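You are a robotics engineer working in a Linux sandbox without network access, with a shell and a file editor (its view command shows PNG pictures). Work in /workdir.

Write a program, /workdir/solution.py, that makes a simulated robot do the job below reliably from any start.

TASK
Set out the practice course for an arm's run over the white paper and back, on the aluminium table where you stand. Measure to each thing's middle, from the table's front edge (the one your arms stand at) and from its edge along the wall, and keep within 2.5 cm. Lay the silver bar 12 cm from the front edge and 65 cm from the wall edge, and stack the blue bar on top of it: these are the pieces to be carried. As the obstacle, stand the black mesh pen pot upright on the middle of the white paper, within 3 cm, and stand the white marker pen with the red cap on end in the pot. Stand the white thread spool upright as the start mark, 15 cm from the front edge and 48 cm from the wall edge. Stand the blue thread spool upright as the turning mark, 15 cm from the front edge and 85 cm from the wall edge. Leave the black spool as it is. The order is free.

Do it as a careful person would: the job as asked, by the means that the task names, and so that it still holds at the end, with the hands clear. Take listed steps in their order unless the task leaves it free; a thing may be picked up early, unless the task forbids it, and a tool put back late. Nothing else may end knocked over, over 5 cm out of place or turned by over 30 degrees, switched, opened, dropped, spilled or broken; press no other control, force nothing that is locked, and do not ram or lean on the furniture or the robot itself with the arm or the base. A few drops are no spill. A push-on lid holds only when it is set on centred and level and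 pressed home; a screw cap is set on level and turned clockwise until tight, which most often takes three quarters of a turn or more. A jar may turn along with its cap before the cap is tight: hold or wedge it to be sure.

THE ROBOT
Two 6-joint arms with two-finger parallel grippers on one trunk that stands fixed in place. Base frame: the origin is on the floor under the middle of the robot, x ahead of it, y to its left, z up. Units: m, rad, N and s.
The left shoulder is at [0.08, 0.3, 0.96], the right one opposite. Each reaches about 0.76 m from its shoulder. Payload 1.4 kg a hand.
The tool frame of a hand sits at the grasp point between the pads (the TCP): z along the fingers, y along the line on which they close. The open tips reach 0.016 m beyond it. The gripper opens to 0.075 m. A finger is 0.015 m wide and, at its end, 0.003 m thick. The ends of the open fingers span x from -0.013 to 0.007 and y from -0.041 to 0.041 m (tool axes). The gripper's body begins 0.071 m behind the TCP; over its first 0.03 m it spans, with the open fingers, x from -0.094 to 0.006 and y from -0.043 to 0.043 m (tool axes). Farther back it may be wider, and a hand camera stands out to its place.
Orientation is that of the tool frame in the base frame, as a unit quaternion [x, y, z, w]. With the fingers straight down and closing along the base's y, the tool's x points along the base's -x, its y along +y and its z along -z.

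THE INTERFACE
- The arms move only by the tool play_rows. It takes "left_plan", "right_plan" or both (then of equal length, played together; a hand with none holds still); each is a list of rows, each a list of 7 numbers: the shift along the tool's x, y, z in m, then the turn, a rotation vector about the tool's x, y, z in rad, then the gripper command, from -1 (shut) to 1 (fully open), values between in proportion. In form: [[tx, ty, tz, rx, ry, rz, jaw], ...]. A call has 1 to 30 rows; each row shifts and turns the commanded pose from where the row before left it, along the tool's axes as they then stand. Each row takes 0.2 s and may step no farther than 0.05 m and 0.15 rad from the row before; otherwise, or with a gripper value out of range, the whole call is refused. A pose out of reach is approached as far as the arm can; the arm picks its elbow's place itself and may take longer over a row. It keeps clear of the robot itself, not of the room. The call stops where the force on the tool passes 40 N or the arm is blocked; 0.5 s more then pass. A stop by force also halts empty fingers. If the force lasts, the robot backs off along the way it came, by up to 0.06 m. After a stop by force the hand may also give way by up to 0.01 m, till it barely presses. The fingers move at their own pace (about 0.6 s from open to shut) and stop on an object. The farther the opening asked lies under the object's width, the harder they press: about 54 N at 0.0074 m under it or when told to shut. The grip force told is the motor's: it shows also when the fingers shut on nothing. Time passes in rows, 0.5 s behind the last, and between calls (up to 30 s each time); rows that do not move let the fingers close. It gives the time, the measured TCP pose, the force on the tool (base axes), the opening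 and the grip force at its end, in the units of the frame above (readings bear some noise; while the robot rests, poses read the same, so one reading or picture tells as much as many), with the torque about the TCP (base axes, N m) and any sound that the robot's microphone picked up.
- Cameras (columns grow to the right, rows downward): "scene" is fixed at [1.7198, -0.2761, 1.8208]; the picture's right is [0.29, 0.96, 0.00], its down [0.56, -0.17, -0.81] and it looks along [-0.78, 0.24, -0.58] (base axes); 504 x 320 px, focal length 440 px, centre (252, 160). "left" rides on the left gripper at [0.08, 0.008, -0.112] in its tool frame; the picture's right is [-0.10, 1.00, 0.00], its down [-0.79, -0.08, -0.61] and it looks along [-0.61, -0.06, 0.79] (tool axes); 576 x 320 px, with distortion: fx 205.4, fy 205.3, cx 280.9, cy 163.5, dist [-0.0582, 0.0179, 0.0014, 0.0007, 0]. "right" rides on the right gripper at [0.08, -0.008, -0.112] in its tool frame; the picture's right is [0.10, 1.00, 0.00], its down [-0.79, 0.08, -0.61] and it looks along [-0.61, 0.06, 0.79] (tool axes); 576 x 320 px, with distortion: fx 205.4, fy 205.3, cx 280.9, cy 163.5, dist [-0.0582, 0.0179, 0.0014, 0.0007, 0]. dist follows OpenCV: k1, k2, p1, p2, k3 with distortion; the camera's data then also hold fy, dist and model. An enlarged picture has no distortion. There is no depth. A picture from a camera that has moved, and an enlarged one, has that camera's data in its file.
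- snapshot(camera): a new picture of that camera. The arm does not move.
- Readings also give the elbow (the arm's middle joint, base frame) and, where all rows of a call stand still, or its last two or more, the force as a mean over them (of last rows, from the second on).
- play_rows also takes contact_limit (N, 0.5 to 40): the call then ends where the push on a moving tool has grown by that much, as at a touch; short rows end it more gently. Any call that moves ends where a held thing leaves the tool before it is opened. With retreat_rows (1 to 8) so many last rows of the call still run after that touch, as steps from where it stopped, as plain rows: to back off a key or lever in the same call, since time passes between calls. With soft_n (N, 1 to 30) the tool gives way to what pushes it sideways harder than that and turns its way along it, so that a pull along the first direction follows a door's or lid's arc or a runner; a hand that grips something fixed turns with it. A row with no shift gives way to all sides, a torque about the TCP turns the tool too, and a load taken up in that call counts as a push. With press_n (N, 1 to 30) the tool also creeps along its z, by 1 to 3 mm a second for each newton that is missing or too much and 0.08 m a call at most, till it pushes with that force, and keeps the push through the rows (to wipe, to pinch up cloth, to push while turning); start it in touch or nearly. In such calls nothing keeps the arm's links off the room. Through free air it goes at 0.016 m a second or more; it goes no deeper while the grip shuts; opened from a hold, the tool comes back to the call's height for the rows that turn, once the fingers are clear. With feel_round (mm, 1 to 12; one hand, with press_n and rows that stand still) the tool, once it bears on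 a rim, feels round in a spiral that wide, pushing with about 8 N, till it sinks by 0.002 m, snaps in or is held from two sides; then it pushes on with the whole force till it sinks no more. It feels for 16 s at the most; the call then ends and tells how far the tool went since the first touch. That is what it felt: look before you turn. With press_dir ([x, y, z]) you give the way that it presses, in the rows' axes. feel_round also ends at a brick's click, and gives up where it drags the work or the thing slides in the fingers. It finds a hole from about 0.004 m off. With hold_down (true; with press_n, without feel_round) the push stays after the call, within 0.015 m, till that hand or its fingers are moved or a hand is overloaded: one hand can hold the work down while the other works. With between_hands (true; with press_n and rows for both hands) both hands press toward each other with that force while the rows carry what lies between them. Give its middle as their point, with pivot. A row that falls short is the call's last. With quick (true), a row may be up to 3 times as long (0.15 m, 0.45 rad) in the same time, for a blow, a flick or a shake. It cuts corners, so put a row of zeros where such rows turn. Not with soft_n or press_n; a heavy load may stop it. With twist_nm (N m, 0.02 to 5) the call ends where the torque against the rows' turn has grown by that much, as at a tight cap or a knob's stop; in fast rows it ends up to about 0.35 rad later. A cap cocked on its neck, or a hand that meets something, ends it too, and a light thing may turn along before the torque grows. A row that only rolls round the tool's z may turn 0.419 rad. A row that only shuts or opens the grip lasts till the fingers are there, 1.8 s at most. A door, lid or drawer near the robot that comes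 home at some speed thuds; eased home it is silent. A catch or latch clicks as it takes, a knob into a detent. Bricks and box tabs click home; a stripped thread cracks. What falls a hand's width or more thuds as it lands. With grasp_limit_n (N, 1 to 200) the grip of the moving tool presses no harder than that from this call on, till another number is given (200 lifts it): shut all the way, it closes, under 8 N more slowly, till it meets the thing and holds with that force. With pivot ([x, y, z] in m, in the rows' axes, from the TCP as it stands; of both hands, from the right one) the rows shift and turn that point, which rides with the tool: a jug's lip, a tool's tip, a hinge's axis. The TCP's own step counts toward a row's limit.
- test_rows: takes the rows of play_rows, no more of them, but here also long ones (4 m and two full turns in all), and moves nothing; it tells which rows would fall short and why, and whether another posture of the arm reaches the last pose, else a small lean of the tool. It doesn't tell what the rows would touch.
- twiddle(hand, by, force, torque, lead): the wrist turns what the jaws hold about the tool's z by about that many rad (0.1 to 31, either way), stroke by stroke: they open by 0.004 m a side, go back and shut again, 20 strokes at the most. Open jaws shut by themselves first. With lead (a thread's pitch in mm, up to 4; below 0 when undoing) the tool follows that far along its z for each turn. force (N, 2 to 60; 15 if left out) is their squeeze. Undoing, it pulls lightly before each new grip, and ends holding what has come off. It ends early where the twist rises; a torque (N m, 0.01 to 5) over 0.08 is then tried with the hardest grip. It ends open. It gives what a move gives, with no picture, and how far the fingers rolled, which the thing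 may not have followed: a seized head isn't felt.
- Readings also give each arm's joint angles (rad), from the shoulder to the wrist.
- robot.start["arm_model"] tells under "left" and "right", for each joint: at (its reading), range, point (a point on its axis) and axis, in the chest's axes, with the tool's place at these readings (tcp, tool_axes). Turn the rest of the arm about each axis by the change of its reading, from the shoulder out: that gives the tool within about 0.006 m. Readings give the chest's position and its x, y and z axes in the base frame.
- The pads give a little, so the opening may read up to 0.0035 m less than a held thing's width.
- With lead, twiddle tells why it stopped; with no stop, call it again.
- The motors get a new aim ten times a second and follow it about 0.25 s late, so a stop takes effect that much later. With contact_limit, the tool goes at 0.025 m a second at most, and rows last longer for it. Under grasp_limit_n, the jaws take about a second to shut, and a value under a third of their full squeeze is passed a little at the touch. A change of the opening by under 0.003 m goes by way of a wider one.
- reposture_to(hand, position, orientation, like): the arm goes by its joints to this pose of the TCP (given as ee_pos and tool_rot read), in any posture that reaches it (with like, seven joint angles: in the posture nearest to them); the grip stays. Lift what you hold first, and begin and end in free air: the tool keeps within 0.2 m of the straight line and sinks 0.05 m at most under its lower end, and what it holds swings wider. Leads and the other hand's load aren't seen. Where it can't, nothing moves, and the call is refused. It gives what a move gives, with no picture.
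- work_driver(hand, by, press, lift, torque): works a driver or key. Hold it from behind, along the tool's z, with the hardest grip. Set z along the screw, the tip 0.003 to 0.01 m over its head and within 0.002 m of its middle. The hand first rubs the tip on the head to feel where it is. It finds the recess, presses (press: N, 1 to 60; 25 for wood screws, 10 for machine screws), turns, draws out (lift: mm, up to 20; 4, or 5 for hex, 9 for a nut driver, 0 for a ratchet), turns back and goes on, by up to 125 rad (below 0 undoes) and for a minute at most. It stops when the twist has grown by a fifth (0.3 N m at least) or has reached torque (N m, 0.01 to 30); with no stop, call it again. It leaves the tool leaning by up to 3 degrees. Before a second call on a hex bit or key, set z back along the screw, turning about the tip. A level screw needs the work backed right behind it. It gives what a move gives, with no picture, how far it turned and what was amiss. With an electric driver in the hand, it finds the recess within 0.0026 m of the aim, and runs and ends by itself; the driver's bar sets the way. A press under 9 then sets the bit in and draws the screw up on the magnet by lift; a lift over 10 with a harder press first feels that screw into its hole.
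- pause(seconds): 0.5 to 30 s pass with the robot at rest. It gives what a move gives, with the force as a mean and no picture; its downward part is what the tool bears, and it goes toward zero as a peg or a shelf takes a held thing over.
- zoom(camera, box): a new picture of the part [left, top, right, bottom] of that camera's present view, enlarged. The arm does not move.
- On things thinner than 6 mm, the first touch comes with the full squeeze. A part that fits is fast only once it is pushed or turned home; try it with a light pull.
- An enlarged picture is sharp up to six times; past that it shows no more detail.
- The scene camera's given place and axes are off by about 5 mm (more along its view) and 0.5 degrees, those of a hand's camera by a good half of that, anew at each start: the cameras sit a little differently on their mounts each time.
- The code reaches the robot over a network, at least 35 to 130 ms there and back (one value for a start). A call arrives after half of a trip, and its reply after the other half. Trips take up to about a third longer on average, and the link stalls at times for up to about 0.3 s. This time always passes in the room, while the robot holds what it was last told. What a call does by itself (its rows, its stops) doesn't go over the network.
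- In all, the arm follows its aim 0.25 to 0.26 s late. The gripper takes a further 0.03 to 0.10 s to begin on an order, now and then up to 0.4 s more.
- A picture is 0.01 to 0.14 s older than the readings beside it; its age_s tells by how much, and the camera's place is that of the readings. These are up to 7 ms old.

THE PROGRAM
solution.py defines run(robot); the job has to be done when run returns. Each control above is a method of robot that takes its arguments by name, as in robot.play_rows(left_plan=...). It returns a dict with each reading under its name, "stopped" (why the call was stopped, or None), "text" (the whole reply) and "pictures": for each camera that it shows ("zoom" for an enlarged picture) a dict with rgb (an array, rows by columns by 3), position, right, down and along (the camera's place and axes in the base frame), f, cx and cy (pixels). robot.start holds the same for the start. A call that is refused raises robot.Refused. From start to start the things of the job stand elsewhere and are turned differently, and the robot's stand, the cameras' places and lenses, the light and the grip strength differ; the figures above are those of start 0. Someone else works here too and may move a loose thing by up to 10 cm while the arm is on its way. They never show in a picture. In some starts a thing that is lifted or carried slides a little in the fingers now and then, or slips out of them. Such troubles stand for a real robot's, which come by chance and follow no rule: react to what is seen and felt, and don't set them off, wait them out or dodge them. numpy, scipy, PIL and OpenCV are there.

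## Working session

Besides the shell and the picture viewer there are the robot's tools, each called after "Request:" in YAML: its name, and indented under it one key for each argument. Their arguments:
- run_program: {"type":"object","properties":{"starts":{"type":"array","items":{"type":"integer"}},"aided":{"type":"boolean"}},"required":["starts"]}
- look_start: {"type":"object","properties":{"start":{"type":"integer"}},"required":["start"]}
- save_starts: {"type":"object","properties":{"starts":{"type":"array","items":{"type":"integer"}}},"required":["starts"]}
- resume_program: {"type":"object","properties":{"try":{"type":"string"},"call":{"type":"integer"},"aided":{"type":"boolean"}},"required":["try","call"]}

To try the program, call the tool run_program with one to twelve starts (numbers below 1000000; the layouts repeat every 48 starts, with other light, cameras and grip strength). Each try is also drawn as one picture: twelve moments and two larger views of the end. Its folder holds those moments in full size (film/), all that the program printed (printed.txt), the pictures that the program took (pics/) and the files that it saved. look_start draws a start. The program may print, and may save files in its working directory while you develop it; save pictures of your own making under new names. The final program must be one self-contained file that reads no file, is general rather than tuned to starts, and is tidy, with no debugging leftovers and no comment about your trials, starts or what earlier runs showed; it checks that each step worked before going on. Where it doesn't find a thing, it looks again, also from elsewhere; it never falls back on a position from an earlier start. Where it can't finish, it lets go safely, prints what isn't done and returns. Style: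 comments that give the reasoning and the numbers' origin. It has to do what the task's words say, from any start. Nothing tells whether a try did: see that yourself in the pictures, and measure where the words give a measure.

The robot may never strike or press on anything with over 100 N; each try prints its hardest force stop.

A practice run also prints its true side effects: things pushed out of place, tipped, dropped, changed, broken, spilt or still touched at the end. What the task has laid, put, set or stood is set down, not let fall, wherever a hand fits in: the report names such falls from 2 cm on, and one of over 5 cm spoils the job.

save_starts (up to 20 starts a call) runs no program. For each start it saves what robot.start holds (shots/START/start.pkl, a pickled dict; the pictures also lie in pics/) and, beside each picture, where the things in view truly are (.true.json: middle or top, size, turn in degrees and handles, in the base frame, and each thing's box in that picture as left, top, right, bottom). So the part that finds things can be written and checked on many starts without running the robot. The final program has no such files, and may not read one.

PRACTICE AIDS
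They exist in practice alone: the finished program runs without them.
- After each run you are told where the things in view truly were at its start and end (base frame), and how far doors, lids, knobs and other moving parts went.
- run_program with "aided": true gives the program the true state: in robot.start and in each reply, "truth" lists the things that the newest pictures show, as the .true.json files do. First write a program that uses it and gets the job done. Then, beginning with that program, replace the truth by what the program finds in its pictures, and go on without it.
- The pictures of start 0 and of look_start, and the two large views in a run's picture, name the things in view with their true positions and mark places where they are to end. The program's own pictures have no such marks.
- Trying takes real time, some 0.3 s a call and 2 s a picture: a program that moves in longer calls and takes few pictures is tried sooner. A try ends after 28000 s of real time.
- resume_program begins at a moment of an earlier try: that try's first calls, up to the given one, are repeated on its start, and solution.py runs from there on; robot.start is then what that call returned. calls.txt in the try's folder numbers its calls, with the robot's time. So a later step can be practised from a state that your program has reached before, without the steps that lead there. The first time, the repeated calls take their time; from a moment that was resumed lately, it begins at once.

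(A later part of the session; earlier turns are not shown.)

```bash
cd /workdir; cat dev/exp_pot.py; cat build.sh; cat dev/spy.py; cat dev/sub.py
```

```text
# ======== experiment: many releases of the pot on the paper
def _truth(w):
    r=w.robot.snapshot(camera='scene'); return {t['name']:t for t in r['truth']}
def _pt(w):
    T=_truth(w); p=T.get('pen pot',{}); return np.array(p.get('centre',[0,0,0])),p.get('tilt'),np.array(T['sheet of paper']['centre'])
def _work(self):
    self.get_bearings(); self.planner=P=Planner(self.arms,self.table,self.things)
    for _ in range(8):
        move=P.next_move(['silver bar','pot'])
        if not move: break
        try: self.carry_out(move)
        except Hitch as h: print('#hitch',h)
        self.withdraw(move.arm); self.survey()
    c,_,pc=_pt(self); bias=(self.things['pot'].centre-c)*[1,1,0]
    g=np.random.default_rng(int(c[0]*1e4)); last=None
    for k in range(36):
        c,tilt,pc=_pt(self)
        if tilt>20: print('toppled'); break
        pot=self.things['pot']=resting('pot',c+bias,0.,STANDING)
        target=resting('pot',pc+bias+np.r_[g.normal(size=2)*.005,0],0.,STANDING)
        if k%6==0: P.arms=[self.arms[k//6%2]]
        ms=list(P.moves(pot,[target],P.others('pot')))
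        if not ms: P.arms=self.arms; ms=list(P.moves(pot,[target],P.others('pot')))
        if not ms: print('out of reach',k); break
        move=ms[g.integers(len(ms))]; move.way=[move.above]; arm=move.arm
        if last and last is not arm: self.withdraw(last)
        last=arm; self.openings[arm]=opening_for(pot)
        try:
            self.travel(arm,backed(move.grasp)); self.take_hold(move,move.grasp)
            self.carry(move,lifted(move.grasp),.007); self.carry(move,move.above,.003)
            low=self.lower(arm,move.place)
        except Hitch as h: print('#hitch',h); low=np.nan
        S=[_pt(self)]; pose=self.pose(arm); rel=(S[0][0]+bias-pose[:3])@turn(2,pose[3])
        self.set_fingers(arm,opening_for(pot)); S.append(_pt(self))
        with suppress(Hitch):
            pose=self.pose(arm)
            self.reach(arm,raised(pose,LIFT),2*CREEP,within=.005); S.append(_pt(self))
            self.reach(arm,backed(pose),CARRY)
        S.append(_pt(self))
        big=max(np.linalg.norm(s[0]-S[0][0]) for s in S)>.02
        print(('EVENT ' if big else '#')+f"CYC {k} {arm.side[0]} y{np.degrees(pose[3]):.0f} t{np.degrees(pose[4]):.0f} h{1000*(move.grasp[2]-.85):.0f} low {1000*low:.0f} rel {(1000*rel).round()} tilt {S[0][1]} paper {(1000*(S[0][0]-S[0][2])[:2]).round()}",' '.join(f"{(1000*(b[0]-a[0])).round()}/{b[1]}" for a,b in zip(S,S[1:])))
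Worker.work=_work
_peek=lambda *a:None
#!/bin/bash
cd /workdir; cat src/p*.py > solution.py; if [ "$1" != final ]; then cat dev/spy.py >> solution.py; fi; python3 -c "import ast;ast.parse(open('solution.py').read())"; wc -l solution.py


# ======== development only: logs every call
import pickle as _pk, time as _tm, traceback as _tb
np.set_printoptions(precision=3,suppress=True,linewidth=200)
_run=run; _W={}; _LOG=[]
def _wrap(cls,name,after=None,before=None):
    f=getattr(cls,name)
    def g(self,*a,**k):
        if before: before(self,*a,**k)
        t0=_tm.process_time(); o=f(self,*a,**k)
        if after: after(self,o,_tm.process_time()-t0,*a,**k)
        return o
    setattr(cls,name,g)
def _fmt(w,t): return f"{t.name[:7]}({w.table.measure(t.centre)[0]:.3f},{w.table.measure(t.centre)[1]:.3f}"+(f",{np.degrees(wrap(t.yaw)):.0f}" if t.lean else '')+(f",lean{np.degrees(t.lean):.0f}" if t.lean not in t.shape.rests[:1] else '')+(',top' if 'bar' in t.name and on_top(t) else '')+')'
_N=[0]
def _call(w,o,dt,tool,**k):
    _N[0]+=1; _W['w']=w
    _LOG.append((_N[0],tool,k,{a:b for a,b in o.items() if a!='pictures'},{c:{a:b for a,b in p.items() if a!='rgb'} for c,p in o.get('pictures',{}).items()}))
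def _go(w,o,dt,arm,goal,pace,**k):
    e=w.pose(arm)-goal; R=turn(2,goal[3])
    print(f"  #{_N[0]} {arm.side[0]} go {goal[:3]} y{np.degrees(goal[3]):.0f} t{np.degrees(goal[4]):.0f} err(ahead,side,up){(1000*e[:3]@R).round(1)} {np.degrees(e[3:]).round(1)} F{np.array(w.readings[arm.side+'_ft_force']).round(1)} w{1000*w.width(arm):.1f} g{w.readings[arm.side+'_grasp_force']:.0f}",(o or '')[:70],'CL' if k else '')
def _fing(w,o,dt,arm,op): print(f"  #{_N[0]} {arm.side[0]} fingers {op:.3f} -> w{1000*w.width(arm):.1f} grip {w.readings[arm.side+'_grasp_force']} z{w.pose(arm)[2]:.4f} F{np.array(w.readings[arm.side+'_ft_force']).round(1)}")
def _map(w,o,dt,*a,**k): print(f"#{_N[0]} MAP {dt:.0f}s",' '.join(_fmt(w,t) for t in w.things.values()),'MISSING' if len(w.things)<8 else '')
def _mv(p,m,dt,*a):
    w=_W['w']
    if m: print(f"#{_N[0]} MOVE {dt:.0f}s {m.arm.side} {_fmt(w,m.thing)} -> {_fmt(w,m.target)} tilt {np.degrees(m.grasp[4]):.0f}/{np.degrees(m.place[4]):.0f} way {len(m.way)} h{100*(m.way[:,2].max()-m.grasp[2]):.0f}")
def _aim(w,o,dt,m): print(f"  #{_N[0]} aim corr {(1000*(o-m.grasp)[:3]).round(1)} {np.degrees((o-m.grasp)[3]):.1f}")
_K=[0]
def _view(w,v,dt,*a):
    _K[0]+=1; n=f"v{_N[0]:03d}_{a[0].side if a else 'scene'}"
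    cv2.imwrite(n+'.jpg',v.rgb[...,::-1].clip(0,255).astype(np.uint8),[1,96])
    _LOG.append((_N[0],'view',n,dict(place=v.place,axes=v.axes,given=v.given,focal=v.focal,middle=v.middle,distortion=v.distortion,blind=np.packbits(v.blind),things={k:(t.name,t.centre,t.yaw,t.lean) for k,t in w.things.items()},table=w.table and (w.table.corner,w.table.yaw),arms={r.side:(r.offsets,r.shift,r.mount) for r in w.arms}),None))
_wrap(Worker,'call',_call); _wrap(Worker,'go',_go); _wrap(Worker,'set_fingers',_fing); _wrap(Worker,'survey',_map); _wrap(Worker,'get_bearings',_map)
_wrap(Planner,'next_move',_mv); _wrap(Worker,'aim',_aim); _wrap(Worker,'scene_view',_view); _wrap(Worker,'hand_view',_view)
_TN={'silver bar':'raw aluminium bar','blue bar':'finished anodised bar','pot':'pen pot','marker':'marker pen','white spool':'part-used thread spool','blue spool':'part-used thread spool'}
def _peek(w,m,tag):
    if 'truth' not in w.readings: return
    v=w.hand_view(m.arm); tr=w.readings.get('truth'); 
    tr=tr if isinstance(tr,list) else sum([x if isinstance(x,list) else [x] for x in tr.values()],[])
    c=[t for t in tr if isinstance(t,dict) and t.get('name')==_TN[m.thing.name]]
    p=w.pose(m.arm); A=turn(2,p[3])
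    if not c: print(f"  #{_N[0]} PEEK {tag} none",str(tr)[:0]); return
    t=min(c,key=lambda t:np.linalg.norm(np.array(t['centre'])-p[:3]))
    exp=tool_axes(p)@((m.thing.centre-m.grasp[:3])@tool_axes(m.grasp))
    print(f"  #{_N[0]} PEEK {tag} off(ahead,side,up) {(1000*(np.array(t['centre'])-p[:3]-exp)@A).round(1)}",{k:v for k,v in t.items() if k not in('name','centre','box','size')})
_wrap(Worker,'take_hold',lambda w,o,dt,m,g:_peek(w,m,'gripped'))
_wrap(Worker,'lower',lambda w,o,dt,a,p:print(f"  #{_N[0]} LOWERED {1000*o:.1f}"),before=lambda w,a,p:_peek(w,_W['m'],'above'))
_wrap(Worker,'let_go',before=lambda w,a,op:_peek(w,_W['m'],'lowered'))
_wrap(Worker,'carry_out',before=lambda w,m:_W.update(m=m))
def run(robot):
    import builtins,functools
    f=open('dbg.txt','w'); real=builtins.print
    def pr(*a,**k):
        real(*a,file=f,flush=True)
        if not str(a[0]).lstrip().startswith('#'): real(*a)
    globals()['print']=pr
    try: _run(robot)
    except Exception: pr(_tb.format_exc())
    finally: _pk.dump(_LOG,open('log.pkl','wb'))
def sub(p,*pairs):
    p='/workdir/'+p; s=open(p).read()
    for a,b in pairs:
        assert s.count(a)==1,(p,s.count(a),a)
        s=s.replace(a,b)
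    open(p,'w').write(s)
def cut(p,a,b,new):
    p='/workdir/'+p; s=open(p).read(); i=s.index(a); j=s.index(b,i) if b else len(s); open(p,'w').write(s[:i]+new+s[j:])
```

```bash
cd /workdir; cat src/p4_plan.py
```

```text
# ---------------------------------------------------------------------------- planning

# Far things come first: when the hand reaches out, its camera hangs low behind it.
ORDER = ["silver bar", "blue bar", "white spool", "pot", "blue spool", "marker"]
BASES = {"blue bar": "silver bar", "marker": "pot"}     # what goes on or into what

MARGIN = 0.01       # least room round hand and load: the calibration is good to about 4 mm
LIFT = 0.028        # loads travel this low, so that one that slips out has not far to fall
BACK = 0.075        # the hand comes and goes from this far off, its fingertips clear of the thing
HIGH = 1.03         # here the fingertips are 3 cm above the tallest thing, the marker in the pot
POT_FLOOR = 0.003
SWING = np.array([1, 1, 1, 0.15, 0.15])     # a turn of 1 rad moves the hand's far parts by 0.15 m


def opening_for(thing):
    """Wide enough to forgive an error; on the pot's rim narrow, as the wall curves away."""
    return {"pot": 0.034, "marker": 0.05}.get(thing.name, OPENING)


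def hand_spheres(opening):
    """The hand as spheres (x, y, z, radius) in tool axes; the fingers' edges are points."""
    edges = [np.linspace(finger[2 * first + face], finger[2 * last + face], count)
             for finger in fingers(opening) for face in (0, 1)
             for first, last, count in ((0, 3, 10), (1, 2, 7), (2, 4, 4), (0, 5, 6))]
    return np.vstack([
        np.pad(np.vstack(edges), ((0, 0), (0, 1))),
        grid((-0.074, -0.044, -0.012), (-0.03, 0, 0.03), [-0.08], [0.02]),     # palm
        grid([-0.044], [0], (-0.12, -0.16, -0.2), [0.04]),                     # motor and wrist
        grid((0.0, 0.02, 0.04, 0.06), [0], [-0.12], [0.01]),                   # camera's stalk
        grid([0.088], (-0.008, 0.008), [-0.121], [0.014])])                    # camera


def spheres_at(poses, spheres):
    """Centres of tool-borne spheres at poses; their last-but-one axis runs over the spheres."""
    return poses[..., None, :3] + spheres[:, :3] @ np.swapaxes(tool_axes(poses), -1, -2)


def surface(thing):
    """Points all over a thing, for finding what it would touch."""
    shape = thing.shape
    radius = shape.radius * (1.3 if "bar" in thing.name else 1)     # out to a bar's edges
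    rings = [(radius, z) for z in np.linspace(-0.5, 0.5, 8) * shape.length]
    return lathe(*rings, count=12) @ thing.axes.T + thing.centre


def room(table, things, points, radii=0.0):
    """The least distance of each set of spheres from the things, the wall, desk and feeder."""
    measures = table.measure(points)
    gaps = np.minimum(measures[..., 1], TABLE_WIDTH + 0.02 - measures[..., 1])
    for near, far, least, most, height in FEEDER:
        beyond = np.maximum([near, least, 0] - measures, measures - [far, most, height])
        gaps = np.minimum(gaps, np.linalg.norm(beyond.clip(0), axis=-1))
    for thing in things:
        gaps = np.minimum(gaps, thing.distance(points))
    return (gaps - radii).min(-1)


def raised(poses, height):
    return poses + np.multiply.outer(height, [0, 0, 1, 0, 0])


def backed(poses, distance=BACK, share=0.5):
    """Drawn back, halfway between straight up and along the fingers unless another share is given."""
    lean = share * poses[..., 4:]
    way = np.cos(lean) * UP - np.sin(lean) * heading(poses[..., 3])
    return poses + distance * np.concatenate([way, np.zeros_like(way[..., :2])], -1)


def lifted(poses):
    """Where a load is first lifted to: nearly straight up, but so that it costs no reach."""
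    return backed(poses, LIFT, 0.25)


def between(first, last):
    """Poses along the straight way, about 12 mm apart."""
    return np.linspace(first, last, int(np.linalg.norm((last - first) * SWING) / 0.012) + 2)


def route(arm, table, things, first, last, spheres, loaded):
    """The cheapest clear way from one pose to another, as poses after the first, or None.

    Ways lead over stations strewn round the two poses.  The cheapest chain of them is checked
    stretch by stretch, and blocked stretches are struck out, till a whole chain is clear.
    A loaded hand stays over the table, and rather goes round a thing than over it.  An empty
    one keeps high, where it is clear of the things even if they are not where the map has them.
    """
    def gaps(poses):
        points = spheres_at(poses, spheres)
        floor = (points[..., 2] - spheres[:, 3]).min(-1) - TABLE_Z
        clear = np.minimum(room(table, things, points, spheres[:, 3]), floor + 0.005)
        if loaded:
            clear = np.minimum(clear, table.measure(poses[:, :3])[:, 0] - 0.04)
        return clear

    ends = np.array([first, last])
    gaps_at_ends, slack_at_ends = gaps(ends), arm.slack(ends)

    def from_ends(poses):
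        return np.linalg.norm((poses[..., None, :] - ends) * SWING, axis=-1)

    def spare(poses):
        """A moving hand trails its aim, so it gets more room than it has at rest at the ends."""
        away = from_ends(poses)
        gap = np.min(gaps_at_ends - 0.003 + 0.15 * away, 1).clip(None, 2.2 * MARGIN)
        slack = np.min(slack_at_ends - 0.02 + away, 1).clip(None, 0.02)
        return np.minimum(gaps(poses) - gap, 0.15 * (arm.slack(poses) - slack))

    dice = np.random.default_rng(0)
    shares = dice.uniform(-0.2, 1.2, (600, 1)).clip(0, 1)
    aside = dice.normal(size=(600, 5)) * [0.05, 0.05, 0, 0.2, 0] * dice.choice([0.2, 1, 2], (600, 1))
    strewn = first + shares * (last - first) + aside
    strewn = raised(strewn, dice.choice([0, 0.025, 0.05, 0.075, 0.1, 0.13], 600))
    strewn[:, 4] = first[4] + (last[4] - first[4]) * dice.uniform(-0.3, 1.3, 600).clip(0, 1)
    stations = np.vstack([ends, strewn[spare(strewn) >= 0][:200]])
    heights = stations[:, 2:3]
    tolls = 15 * (heights - ends[:, 2].min()) if loaded else 25 * (HIGH - heights).clip(0)
    stretches = (stations - stations[:, None]) * SWING
    lengths = np.linalg.norm(stretches, axis=-1) + 1e-9
    costs = 0.03 + lengths * (1 + tolls + tolls.T)
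    checked = set()
    for _ in range(300):
        before = dijkstra(costs, indices=0, return_predecessors=True)[1]
        if before[1] < 0:
            break
        chain = [1]
        while chain[0] != 0:
            chain.insert(0, before[chain[0]])
        for stretch in (pair for pair in zip(chain, chain[1:]) if pair not in checked):
            poses = between(*stations[list(stretch)])
            left = spare(poses)
            if left.min() < 0:
                # Stretches that pass close by the tightest spot are struck out along with it.
                worst = poses[left.argmin()]
                to_worst = ((worst - stations) * SWING)[:, None]
                share = ((to_worst * stretches).sum(-1) / lengths ** 2).clip(0, 1)
                passing = np.linalg.norm(to_worst - share[..., None] * stretches, axis=-1)
                costs[passing < min(0.008 - left.min() / 2, from_ends(worst).min() / 3)] = 0
                costs[stretch] = 0      # to dijkstra, no link
                break
            checked.add(stretch)
        else:
            return stations[chain[1:]]
    return None


@dataclass
class Move:
    """One pick and place.  grasp and place are tool poses; way leads from above one to the other."""
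    arm: Arm
    thing: Thing
    target: Thing
    grasp: np.ndarray
    place: np.ndarray
    load: np.ndarray        # the held thing, as spheres in tool axes
    way: np.ndarray = None

    @property
    def above(self):
        return raised(self.place, lift_for(self.target))

    @property
    def outcome(self):
        """The target; of a bar's two ends, that one ahead which the move leaves ahead."""
        if not self.target.lying:
            return self.target
        carried = self.thing.yaw + self.place[3] - self.grasp[3]
        return replace(self.target, yaw=carried + wrap(self.target.yaw - carried, np.pi))

    def sweep(self):
        """The room that hand and load take up at the two ends, as centres and radii."""
        hand = hand_spheres(opening_for(self.thing))
        poses = np.array([backed(pose, share * BACK) for pose in (self.grasp, self.place)
                          for share in (0, 0.5, 1)])
        carried = np.array([self.grasp, lifted(self.grasp), self.above, self.place])
        points = [spheres_at(poses, hand).reshape(-1, 3), spheres_at(carried, self.load).reshape(-1, 3)]
        return np.vstack(points), np.r_[np.tile(hand[:, 3], len(poses)), np.zeros(len(points[1]))]

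    def gap(self, thing):
        points, radii = self.sweep()
        return (thing.distance(points) - radii).min()


def lift_for(target):
    """From how high a thing is lowered.  The marker has to clear the pot's rim even if it slides."""
    return LIFT + (SHAPES["pot"].length + 0.015) * in_pot(target)


class Grasps:
    """All the ways in which one arm can take hold of a thing, one to a row.

    Each has its tool pose, a cost, the thing's middle in tool axes, and ahead: 1 if a lying
    thing's top points the way the tool leans, -1 if the other way, 0 if the thing stands.
    """

    def __init__(self, arm, thing, askew):
        shape, pot = thing.shape, thing.name == "pot"
        # The pot is wider than the hand opens, so its wall is pinched at one side of the rim.
        sides = (-0.039, 0.039) if pot else (0.0,)
        if pot:
            alongs, best = (0.039, 0.043, 0.047, 0.051), 0.039
        elif "spool" in thing.name:     # above the middle, so that it hangs true
            alongs, best = (0.002, 0.012, 0.022), 0.012
        else:
            alongs, best = np.linspace(-1, 1, 9) * (shape.length / 2 - 0.014), 0.0
            if "bar" in thing.name:     # its flat faces give a hold even at the very end
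                alongs = np.r_[alongs, np.array([-1, 1]) * (shape.length / 2 - 0.006)]
        if thing.lying:
            # A slim thing that lies crosswise is gripped askew and swings round as the fingers shut.
            skews = np.arange(-45, 46, 15) * DEG if askew and shape.radius < 0.02 else (0.0,)
            ahead, skew, tilt, along, side, tips = grid(
                (1, -1), skews, np.r_[-35:50:5, 50:61:2.5] * DEG, alongs, sides,
                (0.004, 0.01, 0.014) if "bar" in thing.name else (0.002,)).T
            yaw = wrap(thing.yaw + skew + np.pi * (ahead < 0))
            # The fingertips reach as low as they may: tips is their height over the table.
            lowest = (FINGER @ np.swapaxes(turn(1, -tilt) @ FINGERS_DOWN, 1, 2))[..., 2].min(1)
            rise = (tips - lowest - shape.radius).clip(0)
            middle = -np.c_[ahead * along, side, rise]
            tcp = thing.centre + np.outer(along, heading(thing.yaw)) + np.outer(rise, UP)
            cost = 2 * abs(skew) + 5000 * tips ** 2
        else:
            aside, tilt, along, side = grid(np.arange(-90, 91, 10) * DEG,
                                            np.r_[0:65:5, 65:81:2.5] * DEG, alongs, sides).T
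            yaw, ahead = arm.bearing(thing.centre) + aside, np.zeros_like(tilt)
            middle = -np.c_[ahead, side, along]
            tcp = thing.centre + np.outer(along, UP)
            cost = 0.5 * tilt ** 2
        poses = np.c_[tcp + side[:, None] * heading(yaw + np.pi / 2), yaw, tilt]
        cost = cost + strain(arm, poses, lifted(poses)) + 25 * abs(along - best)
        keep = np.isfinite(cost)
        self.poses, self.cost, self.ahead = poses[keep], cost[keep], ahead[keep]
        self.middle = (middle[:, None] @ turn(1, -tilt) @ FINGERS_DOWN)[keep, 0]
        self.crowding = np.full(keep.sum(), np.nan)     # worked out when first needed

    def places(self, arm, target):
        """Tool poses that bring the thing to target, with the grasp and the cost of each."""
        index, shape = np.arange(len(self.poses)), target.shape
        if target.lying:
            index, flip = grid(index, (0, 1) if "bar" in target.name else (0,)).T
            yaw = wrap(target.yaw + np.pi * ((self.ahead[index] < 0) + flip))
            tilt, lean, middle = self.poses[index, 4], 0.0, target.centre
        else:
            # A lying thing is stood up by tilting the tool.  It may be set down leaning a little,
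            # which adds reach: spool and pot right themselves, and the marker comes to lean anyway.
            leans = {"marker": (0, 10, 20), "pot": (0, -4, -8, -12)}.get(
                target.name, (0, -8, 8) if self.ahead.any() else (0,))
            index, aside, lean = grid(index, np.arange(-90, 91, 15) * DEG, np.array(leans) * DEG).T
            index = index.astype(int)
            yaw = arm.bearing(target.centre) + aside
            tilt = self.poses[index, 4] + self.ahead[index] * np.pi / 2 - lean
            out = 0.0 if target.name == "marker" else shape.length / 2 * np.sin(lean)
            rise = shape.radius * abs(np.sin(lean)) - shape.length / 2 * (1 - np.cos(lean))
            middle = target.centre + np.reshape(out, (-1, 1)) * heading(yaw) + np.outer(rise, UP)
        poses = np.c_[np.zeros((len(index), 3)), yaw, tilt]
        poses[:, :3] = middle - (tool_axes(poses) @ self.middle[index, :, None])[..., 0]
        cost = self.cost[index] + 3 * abs(lean) + strain(arm, poses, raised(poses, lift_for(target)))
        if in_pot(target):
            cost[self.ahead[index] < 0] = np.inf        # it is to stand cap up
        keep = np.flatnonzero(np.isfinite(cost))
        return index[keep], poses[keep], cost[keep]


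def strain(arm, poses, aboves):
    """The cost of poses for the arm: infinite if it cannot get there, above there and back."""
    slack = np.min([arm.slack(each) for each in (poses, aboves, backed(poses))], 0)
    aside = poses[:, 3] - arm.bearing(poses)
    return np.where(slack > 0.03, 4 * (0.3 - slack).clip(0) + 0.3 * aside ** 2, np.inf)


def crowding(table, others, thing, poses):
    """The cost of poses for the open hand round a thing: infinite if it would touch anything."""
    hand = hand_spheres(opening_for(thing))
    points = spheres_at(np.array([backed(poses, share * BACK) for share in (0, 0.25, 0.6, 1)]), hand)
    gap = room(table, others, points, hand[:, 3])
    # The fingers are meant to come close to the thing and the table; the rest of the hand is not.
    # As the hand is aimed at these two, it may at a price come 3 mm closer still.
    own = np.minimum(thing.distance(points) + 0.006 * (hand[:, 3] == 0),
                     points[..., 2] - TABLE_Z + np.where(hand[:, 3] == 0, 0.0085, 0.003))
    gap, own = gap.min(0), (own - hand[:, 3]).min((0, 2))
    return np.where(np.minimum(gap, own + 0.003) >= MARGIN,
                    60 * (0.03 - gap).clip(0) + 600 * (MARGIN - own).clip(0), np.inf)


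class Planner:
    """Chooses the next move from a map of the table."""

    def __init__(self, arms, table, things):
        self.arms, self.table, self.things = arms, table, things
        self.made_way_for = None    # this thing goes first, before the other is put back
        self.failed = []            # moves that went wrong; their grasps are not the first choice again

    def others(self, *left_out):
        return [thing for name, thing in self.things.items() if name not in ("paper", *left_out)]

    def goal(self, name):
        """Where a thing is to end, once all else is in place."""
        if name in ("pot", "marker"):
            pot = resting("pot", self.things["paper"].centre, 0.0, STANDING)
            if name == "pot":
                return pot
            marker = resting(name, (self.things["pot"] if self.done("pot") else pot).centre, 0.0, STANDING)
            return replace(marker, centre=marker.centre + POT_FLOOR * UP)
        if name == "blue bar":
            below = self.things["silver bar"] if self.done("silver bar") else self.goal("silver bar")
            return Thing(name, below.centre + 2 * below.shape.radius * UP, below.yaw, LYING)
        return resting(name, self.table.point(*MARKS[name]), self.table.yaw, SHAPES[name].rests[0])

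    def goals(self, name):
        """The goal, then some that are as good and may be easier to reach."""
        goal = self.goal(name)
        if name == "silver bar":
            return [goal.shifted(0, 0, angle * DEG) for angle in (0, -20, 20, -45, 45)]
        if name in ("pot", "marker"):
            return [goal] + [goal.shifted(*-0.01 * heading(arm.bearing(goal.centre))[:2])
                             for arm in self.arms]
        return [goal]

    def done(self, name):
        """Whether a thing is in place.  The bounds leave 10 mm of the task's for the map's error."""
        if name not in self.things:
            return False
        thing, goal = self.things[name], self.goal(name)
        if name == "marker":
            return self.done("pot") and not thing.lying
        if name == "blue bar":      # on top, with its middle well inside the lower bar's face
            off = abs((thing.centre - goal.centre) @ goal.axes)
            return self.done("silver bar") and (off < [0.005, 0.008, 0.015]).all()
        return thing.lean == goal.lean and thing.away(goal) < (0.02 if name == "pot" else 0.015)

    def ready(self, name):
        """Whether the thing is known and what it goes on or into is in place."""
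        return name in self.things and (name not in BASES or self.done(BASES[name]))

    def moves(self, thing, targets, others, askew=False):
        """Moves whose two ends are clear, for one target after another, the cheapest first."""
        choices = {arm: Grasps(arm, thing, askew) for arm in self.arms}
        for move in self.failed:
            grasps = choices[move.arm]
            grasps.cost += np.linalg.norm((grasps.poses - move.grasp) * SWING, axis=1) < 0.012
        for target in targets:
            if all(np.isinf(grasps.crowding).all() for grasps in choices.values()):
                return
            found = []
            for arm, grasps in choices.items():
                index, poses, cost = grasps.places(arm, target)
                new = np.unique(index[np.isnan(grasps.crowding[index])])
                if len(new):
                    grasps.crowding[new] = crowding(self.table, others, thing, grasps.poses[new])
                cost = cost + grasps.crowding[index]
                order = np.argsort(cost)[:np.isfinite(cost).sum()]
                for batch in np.split(order, [150, 600]):
                    total = cost[batch] + crowding(self.table, others, target, poses[batch])
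                    if np.isfinite(total).any():
                        found += [(total[i], self.move(arm, thing, target, grasps, index[batch[i]],
                                                       poses[batch[i]]))
                                  for i in np.argsort(total)[:min(3, np.isfinite(total).sum())]]
                        break
            for _, move in sorted(found, key=lambda pair: pair[0]):
                lowered = spheres_at(between(move.above, move.place), move.load)
                if room(self.table, self.beside(move, others), lowered).min() > 0.6 * MARGIN:
                    yield move

    @staticmethod
    def move(arm, thing, target, grasps, index, place):
        grasp = grasps.poses[index]
        held = replace(thing, centre=grasp[:3] + tool_axes(grasp) @ grasps.middle[index], yaw=grasp[3])
        load = np.pad((surface(held) - grasp[:3]) @ tool_axes(grasp), ((0, 0), (0, 1)))
        return Move(arm, thing, target, grasp, place, load)

    @staticmethod
    def beside(move, others):
        """The things that the load must not touch: not the bar under it, nor a marker in it."""
        def partner(other):
            if other.name == "marker":
                return not other.lying
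            return move.thing.name == "blue bar" and other.name == "silver bar" and any(
                end.centre[2] > other.centre[2] + 0.02 for end in (move.thing, move.target))
        return [other for other in others if not partner(other)]

    def routed(self, moves, others):
        """The first of the moves for which there is also a way from one end to the other."""
        for move in islice(moves, 6):
            spheres = np.vstack([hand_spheres(2 * move.thing.shape.radius * (move.thing.name != "pot")),
                                 move.load])
            passed = [other for other in others if not in_pot(other)]
            move.way = route(move.arm, self.table, passed, lifted(move.grasp), move.above, spheres, loaded=True)
            if move.way is not None:
                return move
        return None

    def finish(self, thing, others, wanted=None):
        """A move of the thing to its goal, unless it would stand in the way of the wanted move."""
        if not self.ready(thing.name):
            return None
        goals = [goal for goal in self.goals(thing.name) if not wanted or wanted.gap(goal) > 2 * MARGIN]
        return self.routed(self.moves(thing, goals, others), others)

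    def then(self, name):
        """What will stand on the table when the thing's turn comes, later things aside."""
        earlier = [self.things[other] if self.done(other) else self.goal(other)
                   for other in ORDER[:ORDER.index(name)]]
        return earlier + self.others(*ORDER)

    def can_wait(self, thing):
        """Whether the thing, left where it is, can be taken to its goal when its turn comes."""
        then = self.then(thing.name)
        return (room(self.table, then, surface(thing)) > 0.03
                and any(self.moves(thing, self.goals(thing.name), then)))

    def spots(self, thing, taken):
        """Other free places for a thing: first the roomy and handy ones that are little out of its way."""
        goal = self.goal(thing.name)
        yaws = np.arange(-180, 180, 22.5) * DEG if thing.lying else [0.0]
        front, wall, yaw = grid(np.arange(0.06, 0.34, 0.03), np.arange(0.15, 1.1, 0.03), yaws).T
        places = self.table.point(front, wall)
        points = surface(resting(thing.name, (0, 0), 0.0, thing.lean)) @ turn(2, -yaw)
        points += places[:, None] * [1, 1, 0]
        gap = room(self.table, taken, points)
        free = ((gap > 0.04) & (self.table.measure(points)[..., 0].min(1) > 0.035)
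                & (apart(places, self.things["paper"].centre) > 0.17)
                & ((apart(places, thing.centre) > 0.025) | thing.lying & (abs(wrap(yaw - thing.yaw)) > 0.4)))
        # A lying thing is handiest 0.4 m out and pointing away.  A standing one should be in
        # easy reach both of the arm that brings it and of the one that takes it on.
        if thing.lying:
            awkward = np.min([abs(arm.out_to(places) - 0.4) + 0.04 * abs(wrap(yaw - arm.bearing(places)))
                              for arm in self.arms], 0)
        else:
            nearest = [min(self.arms, key=lambda arm: arm.out_to(end.centre)) for end in (thing, goal)]
            awkward = np.max([arm.out_to(places) - 0.52 for arm in nearest], 0).clip(0)
        cost = (awkward + 0.25 * (apart(places, thing.centre) + apart(places, goal.centre))
                + 5 * (0.08 - gap).clip(0))
        return [resting(thing.name, places[i], yaw[i], thing.lean) for i in np.argsort(cost) if free[i]]

    def park(self, thing, others, wanted=None):
        """A move to a place where the thing can wait, out of the way of the wanted move."""
        spots = (spot for spot in self.spots(thing, others + self.then(thing.name))[:1000]
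                 if not wanted or wanted.gap(spot) > 3 * MARGIN)
        last = None
        for move in islice(self.moves(thing, spots, others, askew=True), 200):
            if move.target is not last:
                last, suits = move.target, self.can_wait(move.target)
            if suits and self.routed([move], others):
                return move
        return None

    def advance(self, name):
        """A move that gets the thing on: to its goal, to a better place, or another out of its way.

        What is in the way shows by planning without it.  Things in their place are moved last.
        """
        thing, others = self.things[name], self.others(name)
        for other in others:
            if on_top(other) and bears(thing, other):
                return self.park(other, self.others(other.name))
        loose = [other for other in others
                 if other.name in ORDER and other.name != BASES.get(name) and not in_pot(other)]
        astray = [other for other in loose if not self.done(other.name)]
        placed = [other for other in loose if other not in astray]
        plans = (self.finish,) if self.can_wait(thing) else (self.finish, self.park)
        for choices in ([[]] + [[other] for other in astray] + [astray],
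                        [[other] for other in placed] + [loose]):
            for plan in plans:
                for ignored in choices:
                    wanted = plan(thing, [other for other in others if other not in ignored])
                    if wanted and not ignored:
                        return wanted
                    for other in ignored:
                        if wanted and wanted.gap(other) < 2 * MARGIN:
                            rest = self.others(other.name)
                            aside = self.finish(other, rest, wanted) or self.park(other, rest, wanted)
                            if aside:
                                return aside
        return None

    def next_move(self, names):
        """The next move for the first of the named things that can be got on, or None."""
        # The marker goes last and lies low, so it must not get walled in by the others.
        marker = self.things.get("marker") if "marker" in names and not self.made_way_for else None
        if marker and marker.lying and not self.done("pot") and not self.can_wait(marker):
            if move := self.park(marker, self.others("marker")):
                return move
        for name in sorted(names, key=lambda name: name != self.made_way_for):
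            if self.ready(name) and not self.done(name):
                move = self.advance(name)
                if move:
                    self.made_way_for = name if move.thing.name != name else None
                    return move
        return None
```

```bash
cd /workdir; cat src/p1_model.py; ls runs | tail -20; grep -h EVENT runs/016*/dbg.txt
```

```text
"""Set out the practice course on the aluminium table.

The scene camera maps the table and the things on it.  A few pictures from the hand cameras
then tie that map to the arms, whose readings are some degrees off.  From there on the program
loops: look, choose a move that brings the course nearer to done, carry it out, look again.

Units are m, rad, N and s, in the robot's base frame.
"""
from collections import Counter
from contextlib import suppress
from dataclasses import dataclass, replace
from itertools import islice

import cv2
import numpy as np
from scipy.optimize import least_squares
from scipy.sparse.csgraph import dijkstra
from scipy.spatial.transform import Rotation

DEG = np.pi / 180
UP = np.array([0.0, 0.0, 1.0])

# ---------------------------------------------------------------------------- the workplace

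TABLE_Z = 0.85            # height of the table top
TABLE_WIDTH = 1.196       # from the wall edge to the free edge, where the monitor's desk begins

# The task's measures: (from the front edge, from the wall edge).
MARKS = {"silver bar": (0.12, 0.65), "white spool": (0.15, 0.48), "blue spool": (0.15, 0.85)}

# The bar feeder is bolted to the table.  Boxes round its channel and its chute, as
# (from the front edge: least, most; from the wall edge: least, most; height).
FEEDER = [(0.38, 1.0, 0.25, 0.345, 0.11), (0.47, 1.0, 0.0, 0.27, 0.32)]


# ---------------------------------------------------------------------------- geometry

def turn(axis, angle):
    """Rotation matrices about base axis 0, 1 or 2, for an angle or an array of angles."""
    angle = np.asarray(angle, float)
    i, j = (axis + 1) % 3, (axis + 2) % 3
    matrix = np.zeros(angle.shape + (3, 3))
    matrix[..., axis, axis] = 1
    matrix[..., i, i] = matrix[..., j, j] = np.cos(angle)
    matrix[..., j, i] = np.sin(angle)
    matrix[..., i, j] = -np.sin(angle)
    return matrix


def rotation(vector):
    return Rotation.from_rotvec(vector).as_matrix()


def wrap(angle, period=2 * np.pi):
    return (angle + period / 2) % period - period / 2


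def unit(vectors):
    return vectors / (np.linalg.norm(vectors, axis=-1, keepdims=True) + 1e-12)


def apart(points, others):
    """Distances as seen from above."""
    return np.linalg.norm((points - others)[..., :2], axis=-1)


def heading(yaw):
    return np.stack([np.cos(yaw), np.sin(yaw), np.zeros_like(yaw)], -1)


def grid(*axes):
    """All combinations of the given values, one to a row."""
    return np.stack(np.meshgrid(*axes, indexing="ij"), -1).reshape(-1, len(axes))


def lathe(*profile, count=32):
    """Corners of a round solid about z, from (radius, z) pairs."""
    circle = heading(np.linspace(0, 2 * np.pi, count, endpoint=False))
    return np.vstack([radius * circle + z * UP for radius, z in profile])


def cuboid(*size):
    return grid(*[(-length / 2, length / 2) for length in size])


@dataclass(frozen=True)
class Table:
    """The corner where the front edge meets the wall edge, and the way the table runs back."""
    corner: np.ndarray
    yaw: float

    def point(self, front, wall, height=0.0):
        front, wall, height = (np.asarray(v, float)[..., None] for v in (front, wall, height))
        return (self.corner + front * heading(self.yaw) + wall * heading(self.yaw - np.pi / 2)
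                + height * UP)

    def measure(self, points):
        """(from the front edge, from the wall edge, height) of points."""
        return (points - self.corner) @ turn(2, self.yaw) * [1, -1, 1]


def feeder_corners(table):
    return [table.point(*grid(box[:2], box[2:4], (0, box[4])).T) for box in FEEDER]


# ---------------------------------------------------------------------------- the things

STANDING, LYING = 0.0, np.pi / 2


@dataclass(frozen=True)
class Shape:
    """A thing's measures, about its middle, with z along its length (towards top or cap).

    parts are convex pieces as (colour cue, corners, number of outline points to look at);
    the first part is the one by which the thing is spotted.  rests are the ways in which it
    can come to rest on the table, the usual one first.  period is the turn after which it
    looks the same again.
    """
    radius: float
    length: float
    parts: tuple
    rests: tuple
    period: float = 2 * np.pi


def spool(radius, cue, rests=(STANDING, LYING)):
    """90 mm high: thread with a rounded foot and a shoulder, and a red core that stands out."""
    core = lathe((0.0125, 0.037), (0.0138, 0.042), (0.013, 0.045))
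    thread = lathe((radius - 0.002, -0.042), (radius, -0.038), (radius - 0.0003, 0.031),
                   (0.016, 0.0385))
    return Shape(radius, 0.09, (("red", core, 20), (cue, thread, 44)), rests)


# All measures are taken from enlarged pictures.  The bars have 2 mm chamfers and a cross hole.
BAR = np.vstack([cuboid(*(np.array([0.021, 0.021, 0.101]) + 0.004 * axis)) for axis in np.eye(3)])
BAR_TOP = grid([-0.0125], (-0.0108, 0.0108), (-0.051, 0.051))
BAR_HOLE = lathe((0.005, 0.0), count=16)[:, ::-1] + [-0.0125, 0, 0.014]
SHAPES = {
    "paper": Shape(0.177, 0.0, (("paper", cuboid(0.216, 0.279, 0.0), 80),), (STANDING,), np.pi),
    "black spool": spool(0.0355, "dark", (STANDING,)),
    "blue spool": spool(0.0225, "navy"),
    "blue bar": Shape(0.0125, 0.105, (("blue", BAR, 48),), (LYING,), np.pi),
    "marker": Shape(0.009, 0.135, (
        ("red", lathe((0.0092, 0.021), (0.0092, 0.0626), (0.0079, 0.0675)), 24),
        ("red", lathe((0.0083, -0.0675), (0.0083, -0.06)), 10),
        ("any", lathe((0.0084, -0.06), (0.0084, 0.021)), 28)), (LYING,)),
    "white spool": spool(0.0285, "any"),
    "pot": Shape(0.04, 0.098, (
        ("dark", lathe((0.04, -0.049), (0.04, -0.0405)), 36),
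        ("dark", lathe((0.0405, 0.0425), (0.0405, 0.049)), 36)), (STANDING, LYING)),
    # Bare metal mirrors the room, so its faces have no colour of their own; only its hole has.
    "silver bar": Shape(0.0125, 0.105, (("dark", BAR_HOLE, 12), ("any", BAR_TOP, 36),
                                        ("any", BAR, 40)), (LYING,)),
}


@dataclass(frozen=True, eq=False)
class Thing:
    """Where a thing is.  Its length leans by lean from upright towards yaw."""
    name: str
    centre: np.ndarray
    yaw: float
    lean: float

    @property
    def shape(self):
        return SHAPES[self.name]

    @property
    def lying(self):
        return self.lean == LYING

    @property
    def axes(self):
        return turn(2, self.yaw) @ turn(1, self.lean)

    def parts(self):
        return [(cue, corners @ self.axes.T + self.centre, count)
                for cue, corners, count in self.shape.parts]

    def corners(self):
        return np.vstack([corners for _, corners, _ in self.parts()])

    def shifted(self, x, y, yaw=0.0, z=0.0):
        return replace(self, centre=self.centre + [x, y, z], yaw=self.yaw + yaw)

    def away(self, other):
        return apart(self.centre, other.centre)

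    def distance(self, points):
        """How far points are outside the thing; below 0 inside.  The pot is an open tube."""
        x, y, z = np.moveaxis((points - self.centre) @ self.axes, -1, 0)
        across = np.maximum(abs(x), abs(y)) if "bar" in self.name else np.hypot(x, y)
        across = across - self.shape.radius
        if self.name == "pot":
            across = abs(across + 0.001) - 0.0015
        along = abs(z) - self.shape.length / 2
        return np.hypot(across.clip(0), along.clip(0)) + np.maximum(across, along).clip(None, 0)


def on_top(thing):
    """Whether the thing is a bar that lies on the other one."""
    return "bar" in thing.name and thing.centre[2] > TABLE_Z + 2 * thing.shape.radius


def in_pot(thing):
    return thing.name == "marker" and not thing.lying


def rides(thing):
    """Whether the thing is on or in another."""
    return on_top(thing) or in_pot(thing)


def bears(other, thing):
    """Whether the other thing is a bar that lies under the thing's middle."""
    return "bar" in other.name and other.distance(thing.centre - 2 * thing.shape.radius * UP) < 0


def resting(name, place, yaw, lean):
    """The thing at rest on the table at place (x, y)."""
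    shape = SHAPES[name]
    height = shape.radius if lean == LYING else shape.length / 2
    return Thing(name, np.array([place[0], place[1], TABLE_Z + height]), yaw, lean)


# ---------------------------------------------------------------------------- the arms

# Links as robot.start["arm_model"] gives them: a turntable, three joints with parallel axes,
# then a wrist whose two axes meet at WRIST (tool axes, from the TCP).
SHOULDER_OUT, SHOULDER_Z = 0.02, 0.96
UPPER_ARM, FOREARM, WRIST_LINK = 0.264, 0.2522, 0.074
ELBOW_STRAIGHT = 0.2403   # the elbow's reading with the arm stretched
WRIST = np.array([-0.044, 0.0, -0.1663])
FINGERS_DOWN = np.diag([-1.0, 1.0, -1.0])
JOINTS = [0, 1, 3, 4, 5, 6]   # the readings list a seventh joint that this arm lacks
OPENING = 0.075


def tool_axes(poses):
    """Tool axes of poses (x, y, z, yaw, tilt): the fingers lean by tilt from down towards yaw.

    The line on which they close is always level, so that they square up whatever they grip.
    """
    return turn(2, poses[..., 3]) @ turn(1, -poses[..., 4]) @ FINGERS_DOWN


class Arm:
    """Kinematics of one arm, and its errors.

    A joint's true angle is its reading plus its offset, and the whole arm is off by shift.
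    """

    def __init__(self, side, model):
        self.side = side
        self.sign = 1 if side == "left" else -1     # the arms are mirror images
        self.foot = np.array([*model["point"][0][:2], 0.0])
        self.limits = np.array(model["range"])[JOINTS]
        self.offsets = np.zeros(6)
        self.shift = np.zeros(3)
        self.mount = np.zeros(6)    # the hand camera's turn and shift on its mount, tool axes

    def links(self, angles):
        """Places of the shoulder, the elbow, the forearm's end and the wrist."""
        outward = heading(-self.sign * angles[..., 0])
        pitch = np.cumsum(angles[..., 1:4], -1) - [0, ELBOW_STRAIGHT, 0]
        places = [self.foot + SHOULDER_OUT * outward + SHOULDER_Z * UP]
        for i, length in enumerate((UPPER_ARM, FOREARM, WRIST_LINK)):
            lean = pitch[..., i, None]
            places.append(places[-1] + length * (np.sin(lean) * outward + np.cos(lean) * UP))
        return places

    def forward(self, angles):
        """TCP and tool axes for joint angles."""
        axes = (turn(2, -self.sign * angles[..., 0]) @ turn(1, angles[..., 1:4].sum(-1) - np.pi)
                @ turn(0, self.sign * (angles[..., 4] - np.pi / 2))
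                @ turn(2, self.sign * angles[..., 5]) @ FINGERS_DOWN)
        return self.links(angles)[-1] - axes @ WRIST, axes

    def inverse(self, tcp, axes):
        """Joint angles for tool poses, and the slack left in the tightest joint (below 0: none)."""
        wrist = tcp + axes @ WRIST - self.foot
        bearing = np.arctan2(wrist[..., 1], wrist[..., 0])
        local = turn(2, -bearing) @ axes @ FINGERS_DOWN
        pitch = np.arctan2(local[..., 0, 2], local[..., 2, 2]) + np.pi
        out = np.hypot(wrist[..., 0], wrist[..., 1]) - SHOULDER_OUT - WRIST_LINK * np.sin(pitch)
        high = wrist[..., 2] - SHOULDER_Z - WRIST_LINK * np.cos(pitch)
        cosine = (out ** 2 + high ** 2 - UPPER_ARM ** 2 - FOREARM ** 2) / (2 * UPPER_ARM * FOREARM)
        bend = np.arccos(np.clip(cosine, -1, 1))
        shoulder = np.arctan2(out, high) - np.arctan2(FOREARM * np.sin(bend),
                                                      UPPER_ARM + FOREARM * np.cos(bend))
        angles = np.stack([
            -self.sign * bearing, shoulder, bend + ELBOW_STRAIGHT,
            wrap(pitch - shoulder - bend - ELBOW_STRAIGHT),
            np.pi / 2 - self.sign * np.arcsin(np.clip(local[..., 1, 2], -1, 1)),
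            self.sign * np.arctan2(local[..., 1, 0], local[..., 1, 1])], -1)
        reading = angles - self.offsets
        slack = np.minimum(reading - self.limits[:, 0], self.limits[:, 1] - reading).min(-1)
        # An elbow within 0.2 rad of straight adds under 3 mm of reach and follows poorly.  A wrist
        # bent far sideways brings two axes into line, and makes a stretched arm sway.
        sideways = abs(angles[..., 4] - np.pi / 2)
        elbow = np.minimum(bend, bend - self.offsets[2]) - 0.2 - (sideways - 0.4).clip(0)
        return angles, np.min([slack, elbow, 1.15 - sideways], 0)

    def slack(self, poses):
        return self.inverse(poses[..., :3] - self.shift, tool_axes(poses))[1]

    def bearing(self, points):
        return np.arctan2(points[..., 1] - self.foot[1], points[..., 0] - self.foot[0])

    def out_to(self, points):
        return apart(points, self.foot)

    def read(self, reply):
        """TCP and tool axes as the motors tell them."""
        return (np.array(reply[self.side + "_ee_pos"]),
                Rotation.from_quat(reply[self.side + "_tool_rot"]).as_matrix())

    def true(self, tcp, axes):
        """Where the tool truly is when it reads as given."""
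        tcp, axes = self.forward(self.inverse(tcp, axes)[0] + self.offsets)
        return tcp + self.shift, axes

    def command(self, tcp, axes):
        """What the tool must read to be truly as given."""
        return self.forward(self.inverse(tcp - self.shift, axes)[0] - self.offsets)
013_start28
014_start1
014_start10
014_start18
014_start26
014_start29
014_start3
014_start30
014_start31
014_start4
014_start5
014_start6
014_start9
015_start1
016_start1
016_start11
016_start18
016_start29
016_start3
016_start6
EVENT CYC 0 l y-7 t52 h88 low 5 rel [  1. -36. -43.] tilt 3 paper [6. 1.] [10. -3. -2.]/0 [ 9. -9.  0.]/0 [0. 0. 0.]/0
EVENT CYC 2 l y-21 t51 h88 low -0 rel [ -4. -39. -35.] tilt 2 paper [-3.  7.] [ 26. -20.  -4.]/10 [-3.  8. -6.]/0 [0. 0. 0.]/0
EVENT CYC 1 l y-18 t45 h88 low 0 rel [ -4.  34. -36.] tilt 2 paper [ 0. -7.] [115.  19. -11.]/90 [ 11. -11.   0.]/90 [0. 0. 0.]/90
EVENT CYC 0 l y-19 t52 h88 low 4 rel [ -1. -38. -39.] tilt 6 paper [12. -3.] [ 27. -29.   9.]/36 [ 40. -23. -13.]/0 [0. 0. 0.]/0
EVENT CYC 1 l y-19 t66 h96 low 5 rel [  5. -39. -48.] tilt 7 paper [23. -9.] [  20. -157.   -5.]/0 [0. 0. 0.]/0 [0. 0. 0.]/0
EVENT CYC 15 l y-23 t42 h88 low -0 rel [ -2. -41. -37.] tilt 3 paper [ 6. -2.] [27. -9.  8.]/18 [ -3.   9. -10.]/0 [0. 0. 0.]/0
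EVENT CYC 18 r y51 t53 h92 low 0 rel [ -3. -34. -42.] tilt 1 paper [-9.  1.] [21. 21.  8.]/59 [  3.  -7. -18.]/90 [-3.  8.  0.]/90
EVENT CYC 22 r y46 t56 h92 low 2 rel [  2.  39. -42.] tilt 4 paper [ 3. 13.] [ 44.  89. -12.]/90 [12.  6.  0.]/90 [0. 0. 0.]/90
EVENT CYC 9 r y33 t61 h96 low 19 rel [ -1. -31. -48.] tilt 1 paper [ 3. -1.] [  4.  -6. -23.]/0 [0. 0. 0.]/0 [0. 0. 0.]/0
EVENT CYC 22 r y52 t57 h92 low 25 rel [ -2. -31. -43.] tilt 1 paper [-11.   8.] [  4.  -1. -35.]/0 [0. 0. 0.]/0 [0. 0. 0.]/0
EVENT CYC 26 l y-21 t39 h88 low -0 rel [ -3. -39. -37.] tilt 2 paper [-6.  8.] [ 33. -32.   5.]/29 [  2.  -3. -13.]/0 [0. 0. 0.]/0
EVENT CYC 4 l y-34 t46 h88 low 11 rel [  3.  34. -47.] tilt 5 paper [ 12. -15.] [ 22.  21. -12.]/90 [-8.  6.  0.]/90 [0. 0. 0.]/90
```

```bash
cd /workdir; grep -n -B9 -A2 "LOWERED \(1[0-9]\|2[0-9]\)" runs/016_start3/dbg.txt | cut -c1-200 | head -80; grep -h LOWERED runs/01[346]*/dbg.txt | awk '{print int($3/3)*3}' | sort -n | uniq -c
```

```text
131-  #191 l go [0.638 0.064 0.965] y-19 t50 err(ahead,side,up)[ -2.7   0.1 -16.1] [-0.1 -2.4] F[-2.5  0.3 -2.5] w7.6 g57  
132-  #192 l go [0.638 0.064 0.965] y-19 t50 err(ahead,side,up)[ -0.6   0.2 -12.6] [ 0.1 -1.2] F[ 5.8 -2.8 -0.7] w7.6 g57  
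133-  #193 l go [0.638 0.064 0.965] y-19 t50 err(ahead,side,up)[-1.5  0.2 -1.4] [-0.2 -0.1] F[ 1.6 -0.1 -2.2] w7.6 g57  
134-  #194 l go [0.621 0.069 0.966] y-19 t50 err(ahead,side,up)[0.5 1.3 3.1] [-0.1  0.2] F[ 4.1 -1.8 -1.9] w7.6 g57  
135-  #195 l go [0.621 0.069 0.966] y-19 t50 err(ahead,side,up)[ 0.1  0.1 -0.1] [-0.2  0. ] F[ 7.4 -2.9 -0.2] w7.6 g58  
136-  #196 l go [0.621 0.069 0.956] y-19 t50 err(ahead,side,up)[ 0.5 -1.   5.7] [0.2 0.4] F[ 1.9 -0.1 -0.8] w7.6 g56  CL
137-  #197 l go [0.621 0.069 0.952] y-19 t50 err(ahead,side,up)[-0.5 -0.9 -0.5] [-0.   0.4] F[ 4.6 -2.4 -0.3] w7.6 g57  CL
138-  #198 l go [0.621 0.069 0.941] y-19 t50 err(ahead,side,up)[ 1.6  1.3 10.3] [-0.   0.8] F[-4.4  2.3 -0.5] w7.6 g58  CL
139-  #199 l go [0.623 0.07  0.962] y-19 t51 err(ahead,side,up)[-1.  -1.2 -5.6] [ 0.  -0.4] F[-5.   3.1 -3.2] w7.6 g57  
140:  #199 LOWERED 13.4
141-  #200 l fingers 0.034 -> w33.3 grip 0.1 z0.9647 F[-1.4  0.7 -0.5]
142-  #201 l go [0.625 0.068 0.993] y-19 t51 err(ahead,side,up)[-0.3  0.4 -5.7] [ 0. -0.] F[-9.1  4.7 -4. ] w33.3 g0  
--
329-  #373 r go [0.595 0.112 0.973] y34 t60 err(ahead,side,up)[  1.5   0.1 -23.5] [ 0.3 -1.7] F[-2.1 -0.7 -2.4] w6.0 g57  
330-  #374 r go [0.595 0.112 0.973] y34 t60 err(ahead,side,up)[-3.7 -0.8 -6.9] [ 0.2 -1.9] F[-1.1 -1.1 -1.5] w6.0 g57  
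331-  #375 r go [0.595 0.112 0.973] y34 t60 err(ahead,side,up)[-2.4 -0.2 -0.8] [ 0.2 -0.4] F[-0.5 -0.2 -2.9] w6.0 g57  
332-  #376 r go [0.579 0.09  0.974] y33 t60 err(ahead,side,up)[0.5 3.9 3.4] [0.4 0.4] F[6.5 5.9 0. ] w6.0 g57  
333-  #377 r go [0.579 0.09  0.974] y33 t60 err(ahead,side,up)[ 0.3 -0.3  1.5] [-0.2  0.2] F[6.  5.6 0.6] w5.9 g57  
334-  #378 r go [0.579 0.09  0.965] y33 t60 err(ahead,side,up)[ 1.4 -1.2  7.9] [-0.3  0.7] F[ 2.4  2.  -0.1] w5.9 g57  CL
335-  #379 r go [0.579 0.09  0.963] y33 t60 err(ahead,side,up)[-0.9 -0.8  0.8] [-0.2  0.1] F[2.5 2.1 1.1] w5.9 g56  CL
336-  #380 r go [0.579 0.09  0.954] y33 t60 err(ahead,side,up)[ 1.  -0.6 10.5] [-0.1  0.7] F[ 0.6  0.6 -0.1] w5.9 g57  CL
337-  #381 r go [0.58  0.09  0.979] y33 t61 err(ahead,side,up)[ 0.  -0.5 -8.8] [-0.1 -0.5] F[-6.2 -4.4 -2.6] w5.9 g57  
338:  #381 LOWERED 18.7
339-  #382 r fingers 0.034 -> w33.8 grip 0.1 z0.9718 F[-3.9 -2.8 -1.2]
340-  #383 r go [0.582 0.09  1.   ] y33 t61 err(ahead,side,up)[ 2.   0.8 -0.2] [0.1 0.8] F[-5.1 -2.9 -2.9] w33.8 g0  
--
624-  #642 r go [0.568 0.123 0.942] y46 t55 err(ahead,side,up)[ 1.1 -1.  -0.5] [-0.   0.3] F[-11.8 -10.2  -2.3] w33.8 g0  
625-  #643 r fingers 0.000 -> w7.6 grip 57.3 z0.9428 F[ 0.3 -0.4  1.4]
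626-  #644 r go [0.563 0.118 0.969] y46 t55 err(ahead,side,up)[ -0.2   0.8 -24.3] [ 0.1 -1.7] F[-5.6 -4.  -3.7] w7.6 g57  
627-  #645 r go [0.563 0.118 0.969] y46 t55 err(ahead,side,up)[-3.8  0.8 -8.7] [ 0.1 -2.3] F[ 0.4 -0.1 -3.6] w7.5 g57  
628-  #646 r go [0.563 0.118 0.969] y46 t55 err(ahead,side,up)[0.2 0.  2.5] [0.1 0.1] F[ 7.   5.1 -0.1] w7.5 g57  
629-  #647 r go [0.551 0.119 0.97 ] y52 t55 err(ahead,side,up)[-0.3 -0.   1.7] [-0.7  0.5] F[5.3 4.6 0.2] w7.5 g57  
630-  #648 r go [0.551 0.119 0.962] y52 t55 err(ahead,side,up)[-0.3  1.3  5.7] [0.1 0.5] F[ 3.5  3.  -0.3] w7.5 g56  CL
631-  #649 r go [0.551 0.119 0.957] y52 t55 err(ahead,side,up)[ 0.7 -0.   9.2] [0.3 0.7] F[-6.8 -4.3 -3.5] w7.5 g56  CL
632-  #650 r go [0.552 0.12  0.976] y52 t56 err(ahead,side,up)[ 0.4 -0.1  0.3] [-0.   0.3] F[-12.1  -8.   -5.4] w7.5 g57  
633:  #650 LOWERED 24.6
634-  #651 r fingers 0.034 -> w33.5 grip 0.1 z0.9795 F[-3.4 -1.4 -1.5]
635-  #652 r go [0.553 0.121 1.007] y52 t57 err(ahead,side,up)[ 1.1 -0.9  9. ] [-0.   1.4] F[-8.9 -5.9 -3.7] w33.5 g0  
      2 -9
      6 -6
     38 -3
    230 0
     33 3
      7 6
      3 9
      1 12
      1 18
      1 24
```

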